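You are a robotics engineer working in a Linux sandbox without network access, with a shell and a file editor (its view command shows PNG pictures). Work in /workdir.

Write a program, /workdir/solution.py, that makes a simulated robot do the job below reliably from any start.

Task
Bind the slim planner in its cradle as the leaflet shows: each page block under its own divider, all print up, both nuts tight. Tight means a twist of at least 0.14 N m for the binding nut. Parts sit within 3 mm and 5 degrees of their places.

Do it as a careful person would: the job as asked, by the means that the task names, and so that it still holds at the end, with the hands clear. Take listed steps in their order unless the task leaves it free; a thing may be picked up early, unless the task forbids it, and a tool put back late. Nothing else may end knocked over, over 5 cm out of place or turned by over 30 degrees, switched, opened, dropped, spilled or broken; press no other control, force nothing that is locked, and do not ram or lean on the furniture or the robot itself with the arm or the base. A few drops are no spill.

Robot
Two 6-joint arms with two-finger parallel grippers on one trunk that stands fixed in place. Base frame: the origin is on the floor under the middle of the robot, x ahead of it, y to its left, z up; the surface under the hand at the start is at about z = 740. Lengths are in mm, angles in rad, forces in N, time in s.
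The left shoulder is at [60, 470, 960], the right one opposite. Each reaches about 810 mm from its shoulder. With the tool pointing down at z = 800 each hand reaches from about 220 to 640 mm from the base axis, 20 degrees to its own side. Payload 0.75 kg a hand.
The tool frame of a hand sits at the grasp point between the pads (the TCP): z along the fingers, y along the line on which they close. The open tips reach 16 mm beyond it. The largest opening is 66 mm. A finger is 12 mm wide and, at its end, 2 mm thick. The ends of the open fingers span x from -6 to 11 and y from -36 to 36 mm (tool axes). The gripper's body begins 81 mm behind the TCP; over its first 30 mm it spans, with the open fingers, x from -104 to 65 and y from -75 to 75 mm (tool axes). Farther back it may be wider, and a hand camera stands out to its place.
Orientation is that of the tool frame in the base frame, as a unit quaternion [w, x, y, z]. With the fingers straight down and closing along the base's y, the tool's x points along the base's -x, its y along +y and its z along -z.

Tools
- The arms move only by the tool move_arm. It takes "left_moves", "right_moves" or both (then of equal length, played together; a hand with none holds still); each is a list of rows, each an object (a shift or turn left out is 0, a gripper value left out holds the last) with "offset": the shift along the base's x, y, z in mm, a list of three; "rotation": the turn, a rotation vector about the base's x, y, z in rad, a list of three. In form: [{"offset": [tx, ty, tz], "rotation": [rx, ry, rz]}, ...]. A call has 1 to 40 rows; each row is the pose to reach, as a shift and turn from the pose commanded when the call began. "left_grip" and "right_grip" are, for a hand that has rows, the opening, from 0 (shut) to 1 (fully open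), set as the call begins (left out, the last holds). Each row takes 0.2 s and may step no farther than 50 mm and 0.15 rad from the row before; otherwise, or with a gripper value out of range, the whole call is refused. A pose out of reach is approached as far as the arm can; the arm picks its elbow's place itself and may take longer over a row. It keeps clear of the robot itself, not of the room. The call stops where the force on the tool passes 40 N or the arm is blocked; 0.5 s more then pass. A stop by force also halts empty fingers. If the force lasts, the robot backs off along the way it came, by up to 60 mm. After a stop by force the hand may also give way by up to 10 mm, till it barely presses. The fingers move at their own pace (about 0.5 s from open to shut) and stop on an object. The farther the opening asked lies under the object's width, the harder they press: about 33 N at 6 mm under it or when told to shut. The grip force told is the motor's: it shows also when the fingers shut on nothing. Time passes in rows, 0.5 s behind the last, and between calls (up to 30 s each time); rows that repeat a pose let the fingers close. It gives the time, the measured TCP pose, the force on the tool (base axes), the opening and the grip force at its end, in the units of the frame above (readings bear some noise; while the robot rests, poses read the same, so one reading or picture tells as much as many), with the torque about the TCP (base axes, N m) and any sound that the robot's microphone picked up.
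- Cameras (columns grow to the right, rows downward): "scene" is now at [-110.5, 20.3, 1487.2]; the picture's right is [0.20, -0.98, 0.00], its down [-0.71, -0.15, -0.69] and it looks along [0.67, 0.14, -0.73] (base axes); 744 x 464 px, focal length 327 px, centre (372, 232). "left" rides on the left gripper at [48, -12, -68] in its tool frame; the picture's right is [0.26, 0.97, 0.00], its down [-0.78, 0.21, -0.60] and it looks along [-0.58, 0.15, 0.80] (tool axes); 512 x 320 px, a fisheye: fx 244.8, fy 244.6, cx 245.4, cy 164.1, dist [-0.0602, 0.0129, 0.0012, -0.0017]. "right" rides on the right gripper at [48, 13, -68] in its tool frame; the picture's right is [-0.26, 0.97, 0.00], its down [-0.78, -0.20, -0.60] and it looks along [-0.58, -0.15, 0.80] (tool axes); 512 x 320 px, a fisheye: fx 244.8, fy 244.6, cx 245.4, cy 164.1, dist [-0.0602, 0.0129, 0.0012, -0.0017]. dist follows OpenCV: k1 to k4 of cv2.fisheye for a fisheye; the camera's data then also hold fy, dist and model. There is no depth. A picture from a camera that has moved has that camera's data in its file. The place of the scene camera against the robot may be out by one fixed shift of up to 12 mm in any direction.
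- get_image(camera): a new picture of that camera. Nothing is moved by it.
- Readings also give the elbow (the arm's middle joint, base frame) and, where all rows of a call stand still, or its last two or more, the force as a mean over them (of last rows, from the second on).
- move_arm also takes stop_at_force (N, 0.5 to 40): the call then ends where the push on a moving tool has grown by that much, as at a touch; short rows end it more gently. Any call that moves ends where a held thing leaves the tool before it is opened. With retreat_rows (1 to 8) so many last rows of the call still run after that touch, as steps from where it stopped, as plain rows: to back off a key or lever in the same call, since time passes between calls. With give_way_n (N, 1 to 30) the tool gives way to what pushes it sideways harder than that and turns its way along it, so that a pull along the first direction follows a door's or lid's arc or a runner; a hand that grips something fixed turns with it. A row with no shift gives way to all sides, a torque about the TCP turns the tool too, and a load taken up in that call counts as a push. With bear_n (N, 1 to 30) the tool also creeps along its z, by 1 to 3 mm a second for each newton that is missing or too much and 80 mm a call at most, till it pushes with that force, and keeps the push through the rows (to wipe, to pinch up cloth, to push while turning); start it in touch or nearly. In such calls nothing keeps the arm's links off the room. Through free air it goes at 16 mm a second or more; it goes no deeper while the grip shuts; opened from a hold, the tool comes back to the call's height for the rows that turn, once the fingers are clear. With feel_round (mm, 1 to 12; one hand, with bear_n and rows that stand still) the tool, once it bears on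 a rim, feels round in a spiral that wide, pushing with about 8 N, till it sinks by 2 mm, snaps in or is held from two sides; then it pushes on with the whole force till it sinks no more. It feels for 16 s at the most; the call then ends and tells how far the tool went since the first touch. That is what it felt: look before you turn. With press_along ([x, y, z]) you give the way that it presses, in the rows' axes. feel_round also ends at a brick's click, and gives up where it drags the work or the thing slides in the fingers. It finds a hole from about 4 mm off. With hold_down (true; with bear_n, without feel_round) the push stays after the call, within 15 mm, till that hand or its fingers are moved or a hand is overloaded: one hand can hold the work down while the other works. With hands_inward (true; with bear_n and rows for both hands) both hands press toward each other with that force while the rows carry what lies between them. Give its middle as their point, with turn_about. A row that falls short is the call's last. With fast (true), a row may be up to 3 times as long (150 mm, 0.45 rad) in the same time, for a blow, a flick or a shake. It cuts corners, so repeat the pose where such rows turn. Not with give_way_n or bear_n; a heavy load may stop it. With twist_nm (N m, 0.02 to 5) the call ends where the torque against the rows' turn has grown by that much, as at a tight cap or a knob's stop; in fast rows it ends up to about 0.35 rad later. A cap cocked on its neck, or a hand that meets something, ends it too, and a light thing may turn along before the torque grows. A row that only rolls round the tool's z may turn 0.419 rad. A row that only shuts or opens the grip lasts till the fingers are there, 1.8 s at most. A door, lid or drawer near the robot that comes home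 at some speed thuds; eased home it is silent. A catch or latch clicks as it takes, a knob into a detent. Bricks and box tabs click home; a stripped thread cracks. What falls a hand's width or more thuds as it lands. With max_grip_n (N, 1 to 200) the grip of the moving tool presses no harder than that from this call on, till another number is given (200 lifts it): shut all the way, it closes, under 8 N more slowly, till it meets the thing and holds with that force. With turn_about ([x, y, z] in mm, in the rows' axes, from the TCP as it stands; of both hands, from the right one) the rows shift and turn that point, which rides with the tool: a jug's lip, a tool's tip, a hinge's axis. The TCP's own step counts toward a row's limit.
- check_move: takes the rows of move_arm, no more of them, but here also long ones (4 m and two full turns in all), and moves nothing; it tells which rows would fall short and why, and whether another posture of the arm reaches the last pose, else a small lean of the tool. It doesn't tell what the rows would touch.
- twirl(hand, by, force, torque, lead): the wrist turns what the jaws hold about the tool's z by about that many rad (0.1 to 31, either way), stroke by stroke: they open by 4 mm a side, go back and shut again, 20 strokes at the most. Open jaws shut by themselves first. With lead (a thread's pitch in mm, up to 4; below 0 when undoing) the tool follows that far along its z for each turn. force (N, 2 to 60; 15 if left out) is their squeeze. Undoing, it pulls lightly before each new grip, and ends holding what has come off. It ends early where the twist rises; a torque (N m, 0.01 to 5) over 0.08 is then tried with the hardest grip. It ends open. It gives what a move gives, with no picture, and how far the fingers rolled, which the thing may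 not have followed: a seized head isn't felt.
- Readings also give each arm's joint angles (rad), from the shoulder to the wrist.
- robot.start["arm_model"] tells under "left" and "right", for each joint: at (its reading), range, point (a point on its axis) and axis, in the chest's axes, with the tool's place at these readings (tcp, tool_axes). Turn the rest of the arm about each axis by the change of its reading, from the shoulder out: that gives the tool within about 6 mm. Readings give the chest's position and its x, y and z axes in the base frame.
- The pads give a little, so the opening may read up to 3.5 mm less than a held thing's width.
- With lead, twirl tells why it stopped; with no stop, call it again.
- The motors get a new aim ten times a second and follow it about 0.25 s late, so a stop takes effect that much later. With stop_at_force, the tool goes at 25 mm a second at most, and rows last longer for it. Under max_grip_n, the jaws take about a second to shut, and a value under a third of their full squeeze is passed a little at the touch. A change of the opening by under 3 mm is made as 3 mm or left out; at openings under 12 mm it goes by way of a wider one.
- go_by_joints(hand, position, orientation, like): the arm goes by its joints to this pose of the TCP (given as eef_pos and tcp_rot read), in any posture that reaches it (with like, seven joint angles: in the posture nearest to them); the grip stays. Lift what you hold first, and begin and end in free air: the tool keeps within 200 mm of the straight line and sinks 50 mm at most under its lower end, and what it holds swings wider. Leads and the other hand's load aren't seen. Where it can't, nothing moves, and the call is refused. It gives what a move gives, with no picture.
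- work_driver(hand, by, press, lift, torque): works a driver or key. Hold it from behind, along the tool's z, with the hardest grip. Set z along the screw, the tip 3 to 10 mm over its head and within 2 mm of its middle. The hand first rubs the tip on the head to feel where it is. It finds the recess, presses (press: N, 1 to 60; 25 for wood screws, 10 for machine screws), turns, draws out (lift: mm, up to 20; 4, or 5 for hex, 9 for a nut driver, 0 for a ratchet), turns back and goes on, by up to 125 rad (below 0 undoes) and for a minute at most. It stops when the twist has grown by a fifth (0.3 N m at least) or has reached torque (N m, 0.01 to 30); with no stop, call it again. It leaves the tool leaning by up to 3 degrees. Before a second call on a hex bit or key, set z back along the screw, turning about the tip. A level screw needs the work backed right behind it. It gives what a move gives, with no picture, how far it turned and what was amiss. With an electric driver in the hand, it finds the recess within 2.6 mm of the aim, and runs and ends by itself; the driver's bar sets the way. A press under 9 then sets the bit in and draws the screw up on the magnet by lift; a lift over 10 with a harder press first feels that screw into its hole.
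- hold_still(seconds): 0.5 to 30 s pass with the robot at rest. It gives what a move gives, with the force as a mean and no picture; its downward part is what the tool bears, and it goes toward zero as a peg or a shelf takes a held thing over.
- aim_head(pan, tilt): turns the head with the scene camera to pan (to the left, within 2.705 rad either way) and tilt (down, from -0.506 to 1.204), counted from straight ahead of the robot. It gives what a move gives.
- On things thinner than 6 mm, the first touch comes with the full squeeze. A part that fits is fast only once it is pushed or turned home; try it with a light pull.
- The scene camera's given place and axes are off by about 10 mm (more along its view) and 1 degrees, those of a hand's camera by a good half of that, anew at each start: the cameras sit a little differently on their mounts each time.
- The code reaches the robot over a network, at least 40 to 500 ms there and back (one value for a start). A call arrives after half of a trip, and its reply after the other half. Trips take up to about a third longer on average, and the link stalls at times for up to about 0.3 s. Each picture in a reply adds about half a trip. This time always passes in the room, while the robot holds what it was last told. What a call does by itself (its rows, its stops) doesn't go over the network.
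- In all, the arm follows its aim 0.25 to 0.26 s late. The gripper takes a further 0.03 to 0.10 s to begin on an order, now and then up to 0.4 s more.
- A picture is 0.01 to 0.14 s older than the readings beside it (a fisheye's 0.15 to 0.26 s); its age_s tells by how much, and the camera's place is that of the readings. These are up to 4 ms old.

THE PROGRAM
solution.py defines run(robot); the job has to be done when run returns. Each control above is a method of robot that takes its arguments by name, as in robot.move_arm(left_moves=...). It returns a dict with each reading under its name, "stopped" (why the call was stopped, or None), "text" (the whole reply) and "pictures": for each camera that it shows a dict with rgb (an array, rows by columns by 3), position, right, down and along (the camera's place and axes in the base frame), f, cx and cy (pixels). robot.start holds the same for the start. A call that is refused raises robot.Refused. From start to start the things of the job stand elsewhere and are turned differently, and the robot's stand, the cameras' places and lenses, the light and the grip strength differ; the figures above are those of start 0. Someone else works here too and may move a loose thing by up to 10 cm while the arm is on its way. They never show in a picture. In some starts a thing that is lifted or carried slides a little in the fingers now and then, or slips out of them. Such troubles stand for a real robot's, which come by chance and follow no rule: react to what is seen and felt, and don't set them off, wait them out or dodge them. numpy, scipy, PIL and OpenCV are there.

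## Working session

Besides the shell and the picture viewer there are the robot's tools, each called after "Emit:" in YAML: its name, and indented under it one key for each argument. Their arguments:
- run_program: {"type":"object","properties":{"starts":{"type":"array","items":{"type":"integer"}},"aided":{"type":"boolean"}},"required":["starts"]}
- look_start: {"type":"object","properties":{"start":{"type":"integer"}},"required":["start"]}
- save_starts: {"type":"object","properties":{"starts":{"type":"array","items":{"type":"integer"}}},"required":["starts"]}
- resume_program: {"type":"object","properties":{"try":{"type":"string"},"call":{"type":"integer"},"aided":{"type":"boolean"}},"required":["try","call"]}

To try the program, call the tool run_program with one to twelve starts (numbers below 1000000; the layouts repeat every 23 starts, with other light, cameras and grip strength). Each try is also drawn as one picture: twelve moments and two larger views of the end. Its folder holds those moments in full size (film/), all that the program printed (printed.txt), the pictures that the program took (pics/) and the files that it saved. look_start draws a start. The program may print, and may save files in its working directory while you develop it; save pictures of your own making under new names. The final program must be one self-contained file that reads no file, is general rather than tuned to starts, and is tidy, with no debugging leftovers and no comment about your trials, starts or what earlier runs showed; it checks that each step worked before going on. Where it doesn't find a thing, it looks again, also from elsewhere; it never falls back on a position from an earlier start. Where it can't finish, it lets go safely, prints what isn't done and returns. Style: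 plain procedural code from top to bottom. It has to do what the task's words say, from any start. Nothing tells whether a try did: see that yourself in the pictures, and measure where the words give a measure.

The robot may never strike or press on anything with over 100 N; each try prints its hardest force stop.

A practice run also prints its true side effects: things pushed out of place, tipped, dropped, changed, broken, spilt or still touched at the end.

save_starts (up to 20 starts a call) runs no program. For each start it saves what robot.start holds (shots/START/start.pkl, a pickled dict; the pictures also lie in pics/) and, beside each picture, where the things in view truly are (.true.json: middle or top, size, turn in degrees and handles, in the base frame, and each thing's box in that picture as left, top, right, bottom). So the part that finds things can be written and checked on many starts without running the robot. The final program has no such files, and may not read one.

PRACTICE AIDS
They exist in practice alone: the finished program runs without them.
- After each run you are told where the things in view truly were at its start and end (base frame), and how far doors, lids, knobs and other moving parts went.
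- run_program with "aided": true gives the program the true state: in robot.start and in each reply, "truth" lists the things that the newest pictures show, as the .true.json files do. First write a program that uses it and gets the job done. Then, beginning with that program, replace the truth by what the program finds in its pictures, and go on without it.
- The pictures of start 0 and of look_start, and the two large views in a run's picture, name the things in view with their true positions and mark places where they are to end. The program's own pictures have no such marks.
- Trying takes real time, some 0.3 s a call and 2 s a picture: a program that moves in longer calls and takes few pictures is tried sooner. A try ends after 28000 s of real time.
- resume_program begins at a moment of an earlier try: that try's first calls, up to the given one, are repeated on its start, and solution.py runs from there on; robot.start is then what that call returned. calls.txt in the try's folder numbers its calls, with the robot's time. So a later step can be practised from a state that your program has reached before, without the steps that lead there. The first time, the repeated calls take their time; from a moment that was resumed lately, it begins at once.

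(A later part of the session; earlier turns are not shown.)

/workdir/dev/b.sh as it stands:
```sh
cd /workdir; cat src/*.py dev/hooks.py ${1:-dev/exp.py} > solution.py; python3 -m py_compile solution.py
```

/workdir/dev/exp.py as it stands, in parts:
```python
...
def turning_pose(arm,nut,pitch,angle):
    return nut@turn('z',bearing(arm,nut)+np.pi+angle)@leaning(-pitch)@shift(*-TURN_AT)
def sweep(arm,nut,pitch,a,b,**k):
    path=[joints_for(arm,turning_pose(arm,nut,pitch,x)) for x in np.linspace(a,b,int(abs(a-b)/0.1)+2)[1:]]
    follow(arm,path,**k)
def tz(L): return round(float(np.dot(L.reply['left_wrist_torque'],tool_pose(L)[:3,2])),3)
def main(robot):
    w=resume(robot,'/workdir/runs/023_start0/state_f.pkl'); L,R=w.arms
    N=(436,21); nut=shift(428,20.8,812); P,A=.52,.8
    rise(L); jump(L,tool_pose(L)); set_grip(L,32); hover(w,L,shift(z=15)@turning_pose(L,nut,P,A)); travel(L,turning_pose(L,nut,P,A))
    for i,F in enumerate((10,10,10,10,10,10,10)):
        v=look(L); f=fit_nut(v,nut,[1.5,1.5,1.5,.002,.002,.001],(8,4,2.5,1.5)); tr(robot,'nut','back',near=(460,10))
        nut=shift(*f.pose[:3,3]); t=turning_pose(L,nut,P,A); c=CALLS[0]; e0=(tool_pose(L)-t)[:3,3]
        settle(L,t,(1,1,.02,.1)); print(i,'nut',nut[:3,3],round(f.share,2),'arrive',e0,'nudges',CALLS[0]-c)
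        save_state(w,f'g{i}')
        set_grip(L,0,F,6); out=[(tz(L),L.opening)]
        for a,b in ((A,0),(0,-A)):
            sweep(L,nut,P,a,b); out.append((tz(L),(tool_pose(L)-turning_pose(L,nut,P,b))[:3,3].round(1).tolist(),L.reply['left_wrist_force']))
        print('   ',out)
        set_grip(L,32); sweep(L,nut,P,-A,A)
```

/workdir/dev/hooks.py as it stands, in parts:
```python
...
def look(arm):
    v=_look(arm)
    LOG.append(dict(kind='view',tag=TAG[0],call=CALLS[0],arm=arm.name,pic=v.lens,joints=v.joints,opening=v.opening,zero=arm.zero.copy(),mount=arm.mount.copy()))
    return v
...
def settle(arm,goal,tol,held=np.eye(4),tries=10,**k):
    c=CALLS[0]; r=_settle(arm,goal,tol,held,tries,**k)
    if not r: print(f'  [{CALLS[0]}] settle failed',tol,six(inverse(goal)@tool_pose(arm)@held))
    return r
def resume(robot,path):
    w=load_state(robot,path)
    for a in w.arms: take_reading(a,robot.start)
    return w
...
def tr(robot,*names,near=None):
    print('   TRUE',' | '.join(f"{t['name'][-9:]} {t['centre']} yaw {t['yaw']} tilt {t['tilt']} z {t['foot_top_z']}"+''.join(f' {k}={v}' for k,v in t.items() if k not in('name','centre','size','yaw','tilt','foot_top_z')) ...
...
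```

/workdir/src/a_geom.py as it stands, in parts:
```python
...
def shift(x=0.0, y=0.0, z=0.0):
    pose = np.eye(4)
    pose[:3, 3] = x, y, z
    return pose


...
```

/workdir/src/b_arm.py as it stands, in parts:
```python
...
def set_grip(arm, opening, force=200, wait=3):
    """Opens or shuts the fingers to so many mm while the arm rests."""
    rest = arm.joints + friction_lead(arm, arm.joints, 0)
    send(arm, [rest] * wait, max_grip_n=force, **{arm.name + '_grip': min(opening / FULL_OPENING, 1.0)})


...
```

```bash
cd /workdir; cat runs/025_start0/printed.txt | sed 's/| ack cover//; s/nding nut//' | cut -c1-200
```

```text
   TRUE  [434.0, 20.0, 810.0] yaw -118.0 tilt 0 z [805.0, 815.0]  [484.0, -1.0, 788.0] yaw -90.0 tilt 0 z [763.0, 814.0]
0 nut [426.56  21.11 811.06] 0.85 arrive [ 0.98 -0.67 -0.1 ] nudges 2
STATE g0 738     [(0.021, 18.2), (0.069, [0.1, 0.2, -0.6], [3.1, -4.3, -0.7]), (-0.006, [0.1, 0.2, -0.4], [-6.5, 5.7, 2.0])]
   TRUE  [435.0, 21.0, 810.0] yaw -122.0 tilt 0 z [805.0, 815.0]  [485.0, 0.0, 788.0] yaw -90.0 tilt 0 z [763.0, 814.0]
1 nut [426.73  21.94 811.17] 0.88 arrive [-0.4  -1.05 -0.59] nudges 4
STATE g1 749     [(0.041, 18.5), (0.059, [0.0, -0.1, -0.2], [5.1, -6.9, 0.5]), (0.057, [-0.1, 0.2, -0.1], [-6.7, 4.9, 1.1])]
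   TRUE  [435.0, 21.0, 810.0] yaw -123.0 tilt 0 z [805.0, 815.0]  [485.0, 0.0, 788.0] yaw -90.0 tilt 0 z [763.0, 814.0]
2 nut [426.82  22.21 810.97] 0.82 arrive [-0.67 -0.7  -0.56] nudges 0
STATE g2 756     [(0.062, 18.5), (0.019, [0.0, 0.1, -0.9], [4.6, -5.1, -0.8]), (0.105, [-0.1, -0.1, -0.5], [-6.9, 5.6, 2.5])]
   TRUE  [435.0, 21.0, 810.0] yaw -123.0 tilt 0 z [805.0, 815.0]  [485.0, 0.0, 788.0] yaw -90.0 tilt 0 z [763.0, 814.0]
3 nut [426.95  21.94 811.26] 0.82 arrive [-0.58 -0.59 -0.9 ] nudges 0
STATE g3 763     [(0.037, 18.6), (0.074, [-0.1, -0.2, -1.3], [4.2, -6.5, -0.1]), (0.037, [-0.3, 0.5, -0.7], [-6.1, 5.8, 1.9])]
   TRUE  [435.0, 21.0, 810.0] yaw -124.0 tilt 0 z [805.0, 815.0]  [485.0, 0.0, 788.0] yaw -90.0 tilt 0 z [763.0, 814.0]
4 nut [426.78  22.1  811.03] 0.88 arrive [-0.4  -0.31 -0.63] nudges 0
STATE g4 770     [(0.03, 18.6), (0.024, [0.2, 0.2, -0.7], [3.6, -5.7, -1.2]), (0.046, [0.1, 0.8, -0.4], [-6.1, 5.6, 1.2])]
   TRUE  [435.0, 21.0, 810.0] yaw -124.0 tilt 0 z [805.0, 815.0]  [485.0, 0.0, 788.0] yaw -90.0 tilt 0 z [763.0, 814.0]
5 nut [427.07  22.1  811.11] 0.83 arrive [-0.78 -0.37 -0.94] nudges 0
STATE g5 777     [(0.047, 18.6), (0.044, [-0.1, 0.2, -1.0], [3.6, -4.3, -1.3]), (0.036, [-0.3, 0.9, -0.5], [-6.4, 5.8, 1.0])]
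   TRUE  [435.0, 21.0, 810.0] yaw -124.0 tilt 0 z [805.0, 815.0]  [485.0, 0.0, 788.0] yaw -90.0 tilt 0 z [763.0, 814.0]
6 nut [426.74  22.   811.28] 0.82 arrive [-0.13  0.08 -1.06] nudges 2
STATE g6 786     [(0.032, 18.7), (0.045, [-0.0, 0.4, -0.9], [3.8, -5.5, 0.1]), (0.086, [0.1, 0.6, -0.5], [-5.8, 5.1, 0.8])]
```

```bash
cd /workdir; python3 - <<'EOF'
s=open('dev/exp.py').read()
s=s[:s.index("def main")]+'''def main(robot):
    w=resume(robot,'/workdir/runs/025_start0/state_g6.pkl'); L,R=w.arms
    N=(436,21); nut=shift(426.8,22,811.1); P,A=.52,.8
    for i,F in enumerate((14,14,20,20,26,26,200,200,200)):
        settle(L,turning_pose(L,nut,P,A),(1,1,.02,.1))
        set_grip(L,0,F,6); out=[tz(L)]; 
        S=np.linspace(A,-A,9)
        for a,b in zip(S,S[1:]):
            sweep(L,nut,P,a,b); out.append(tz(L))
        print(F,L.opening,L.reply['left_grasp_force'],out,(L.aim-L.joints)*1000)
        set_grip(L,32); sweep(L,nut,P,-A,A); look(L); tr(robot,'nut','back',near=(460,10))
'''
open('dev/exp.py','w').write(s)
EOF
sh dev/b.sh
```

```text
(no output)
```

Emit:
resume_program:
  try: "025_start0"
  call: 786
  aided: true

```text
start 0: the program ran to its end; ended at 1378 s after 120 calls; force stops 0; side effects: none; picture: runs/026_start0/film.png
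truly, at the start (base frame, mm): page block middle [480.0, -207.0, 760.0], turned -90.0 degrees; tab divider middle [480.0, 299.0, 758.0], turned -90.0 degrees; page block middle [622.0, 270.0, 760.0], turned 0.0 degrees; tab divider middle [480.0, -121.0, 758.0], turned -90.0 degrees; page block middle [480.0, 213.0, 760.0], turned -90.0 degrees; tab divider middle [480.0, -301.0, 758.0], turned -90.0 degrees; page block middle [622.0, 80.0, 760.0], turned 0.0 degrees; tab divider middle [480.0, 119.0, 758.0], turned -90.0 degrees; planner front cover middle [625.0, -110.0, 758.0], turned 0.0 degrees; binding nut middle [674.0, -305.0, 754.0], turned 144.0 degrees; binding nut middle [579.0, -237.0, 754.0], turned -172.0 degrees; planner back cover middle [485.0, 0.0, 788.0], turned -90.0 degrees; binding board middle [525.0, 0.0, 753.0], turned -90.0 degrees
truly, at the end (base frame, mm): page block middle [484.0, 3.0, 769.0], turned -90.0 degrees; tab divider middle [485.0, -1.0, 774.0], turned -90.0 degrees; page block middle [485.0, 3.0, 778.0], turned -90.0 degrees; tab divider middle [484.0, -1.0, 783.0], turned -90.0 degrees; page block middle [484.0, 2.0, 787.0], turned -90.0 degrees; tab divider middle [485.0, -1.0, 792.0], turned -90.0 degrees; page block middle [485.0, 3.0, 796.0], turned -90.0 degrees; tab divider middle [485.0, -1.0, 801.0], turned -90.0 degrees; planner front cover middle [485.0, -1.0, 803.0], turned -90.0 degrees; binding nut middle [674.0, -305.0, 754.0], turned 144.0 degrees; binding nut middle [435.0, 21.0, 810.0], turned -168.0 degrees; planner back cover middle [485.0, 0.0, 788.0], turned -90.0 degrees; binding board middle [525.0, 0.0, 753.0], turned -90.0 degrees; planner leaflet middle [803.0, 11.0, 873.0], turned -89.0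 degrees; caddy middle [335.0, -730.0, 757.0], turned -90.0 degrees; burnisher middle [185.0, -690.0, 752.0], turned -86.0 degrees
14 19.0 13.7 [0.035, -0.11, -0.1, -0.035, 0.043, 0.103, -0.057, -0.046, -0.0] [ -1.83  -2.35 -16.57   4.71   5.94  -4.85]
   TRUE nding nut [435.0, 21.0, 810.0] yaw -133.0 tilt 0 z [805.0, 815.0] | ack cover [485.0, 0.0, 788.0] yaw -90.0 tilt 0 z [763.0, 814.0]
14 19.1 14.9 [0.057, 0.06, -0.134, -0.026, 0.022, 0.089, -0.094, -0.072, -0.017] [ -1.92  -4.04 -13.92  -1.93   4.81   0.27]
   TRUE nding nut [435.0, 21.0, 810.0] yaw -134.0 tilt 0 z [805.0, 815.0] | ack cover [485.0, 0.0, 788.0] yaw -90.0 tilt 0 z [763.0, 814.0]
20 19.0 21.3 [0.017, 0.033, -0.159, -0.184, -0.106, 0.057, 0.071, -0.175, -0.11] [ -1.69  -1.34 -21.13  -4.06  12.58  -9.18]
   TRUE nding nut [435.0, 21.0, 810.0] yaw -148.0 tilt 0 z [805.0, 815.0] | ack cover [485.0, 0.0, 788.0] yaw -90.0 tilt 0 z [763.0, 814.0]
20 18.8 21.7 [0.038, -0.036, 0.063, -0.11, -0.04, -0.007, 0.077, -0.14, -0.154] [ -2.13  -0.   -23.87  -1.49  16.69 -10.14]
   TRUE nding nut [435.0, 21.0, 810.0] yaw -149.0 tilt 0 z [805.0, 815.0] | ack cover [485.0, 0.0, 788.0] yaw -90.0 tilt 0 z [763.0, 814.0]
26 18.5 24.0 [0.008, -0.11, 0.053, -0.158, -0.121, -0.064, 0.017, -0.151, -0.217] [ -1.33  -1.43 -20.81  -1.92  11.68 -11.5 ]
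   TRUE nding nut [435.0, 21.0, 810.0] yaw -154.0 tilt 0 z [805.0, 815.0] | ack cover [485.0, 0.0, 788.0] yaw -90.0 tilt 0 z [763.0, 814.0]
26 18.2 24.4 [0.009, -0.112, -0.002, -0.008, -0.173, -0.089, 0.015, 0.02, -0.224] [ -2.35  -2.89 -18.21   3.08   9.93 -19.01]
   TRUE nding nut [435.0, 21.0, 810.0] yaw -156.0 tilt 0 z [805.0, 815.0] | ack cover [485.0, 0.0, 788.0] yaw -90.0 tilt 0 z [763.0, 814.0]
200 17.8 33.1 [-0.036, -0.178, -0.055, 0.121, -0.242, -0.213, -0.071, 0.042, -0.277] [ -1.09  -0.56 -21.33  -5.72  11.86 -15.23]
   TRUE nding nut [435.0, 21.0, 810.0] yaw -161.0 tilt 0 z [805.0, 815.0] | ack cover [485.0, 0.0, 788.0] yaw -90.0 tilt 0 z [763.0, 814.0]
200 17.8 32.9 [0.068, -0.221, -0.155, 0.044, -0.016, -0.235, -0.141, 0.004, 0.048] [ -3.5   -1.16 -20.86   5.27  15.23  -9.2 ]
   TRUE nding nut [435.0, 21.0, 810.0] yaw -166.0 tilt 0 z [805.0, 815.0] | ack cover [485.0, 0.0, 788.0] yaw -90.0 tilt 0 z [763.0, 814.0]
200 17.8 33.0 [0.047, -0.325, -0.175, -0.035, 0.069, -0.262, -0.154, -0.053, 0.049] [ -4.37  -2.24 -15.17   9.49   8.26  -6.99]
   TRUE nding nut [435.0, 21.0, 810.0] yaw -168.0 tilt 0 z [805.0, 815.0] | ack cover [485.0, 0.0, 788.0] yaw -90.0 tilt 0 z [763.0, 814.0]
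```

```bash
cd /workdir; cat runs/026_start0/printed.txt | sed 's/| ack cover//; s/nding nut//' | cut -c1-200 | head -8
```

```text
14 19.0 13.7 [0.035, -0.11, -0.1, -0.035, 0.043, 0.103, -0.057, -0.046, -0.0] [ -1.83  -2.35 -16.57   4.71   5.94  -4.85]
   TRUE  [435.0, 21.0, 810.0] yaw -133.0 tilt 0 z [805.0, 815.0]  [485.0, 0.0, 788.0] yaw -90.0 tilt 0 z [763.0, 814.0]
14 19.1 14.9 [0.057, 0.06, -0.134, -0.026, 0.022, 0.089, -0.094, -0.072, -0.017] [ -1.92  -4.04 -13.92  -1.93   4.81   0.27]
   TRUE  [435.0, 21.0, 810.0] yaw -134.0 tilt 0 z [805.0, 815.0]  [485.0, 0.0, 788.0] yaw -90.0 tilt 0 z [763.0, 814.0]
20 19.0 21.3 [0.017, 0.033, -0.159, -0.184, -0.106, 0.057, 0.071, -0.175, -0.11] [ -1.69  -1.34 -21.13  -4.06  12.58  -9.18]
   TRUE  [435.0, 21.0, 810.0] yaw -148.0 tilt 0 z [805.0, 815.0]  [485.0, 0.0, 788.0] yaw -90.0 tilt 0 z [763.0, 814.0]
20 18.8 21.7 [0.038, -0.036, 0.063, -0.11, -0.04, -0.007, 0.077, -0.14, -0.154] [ -2.13  -0.   -23.87  -1.49  16.69 -10.14]
   TRUE  [435.0, 21.0, 810.0] yaw -149.0 tilt 0 z [805.0, 815.0]  [485.0, 0.0, 788.0] yaw -90.0 tilt 0 z [763.0, 814.0]
```

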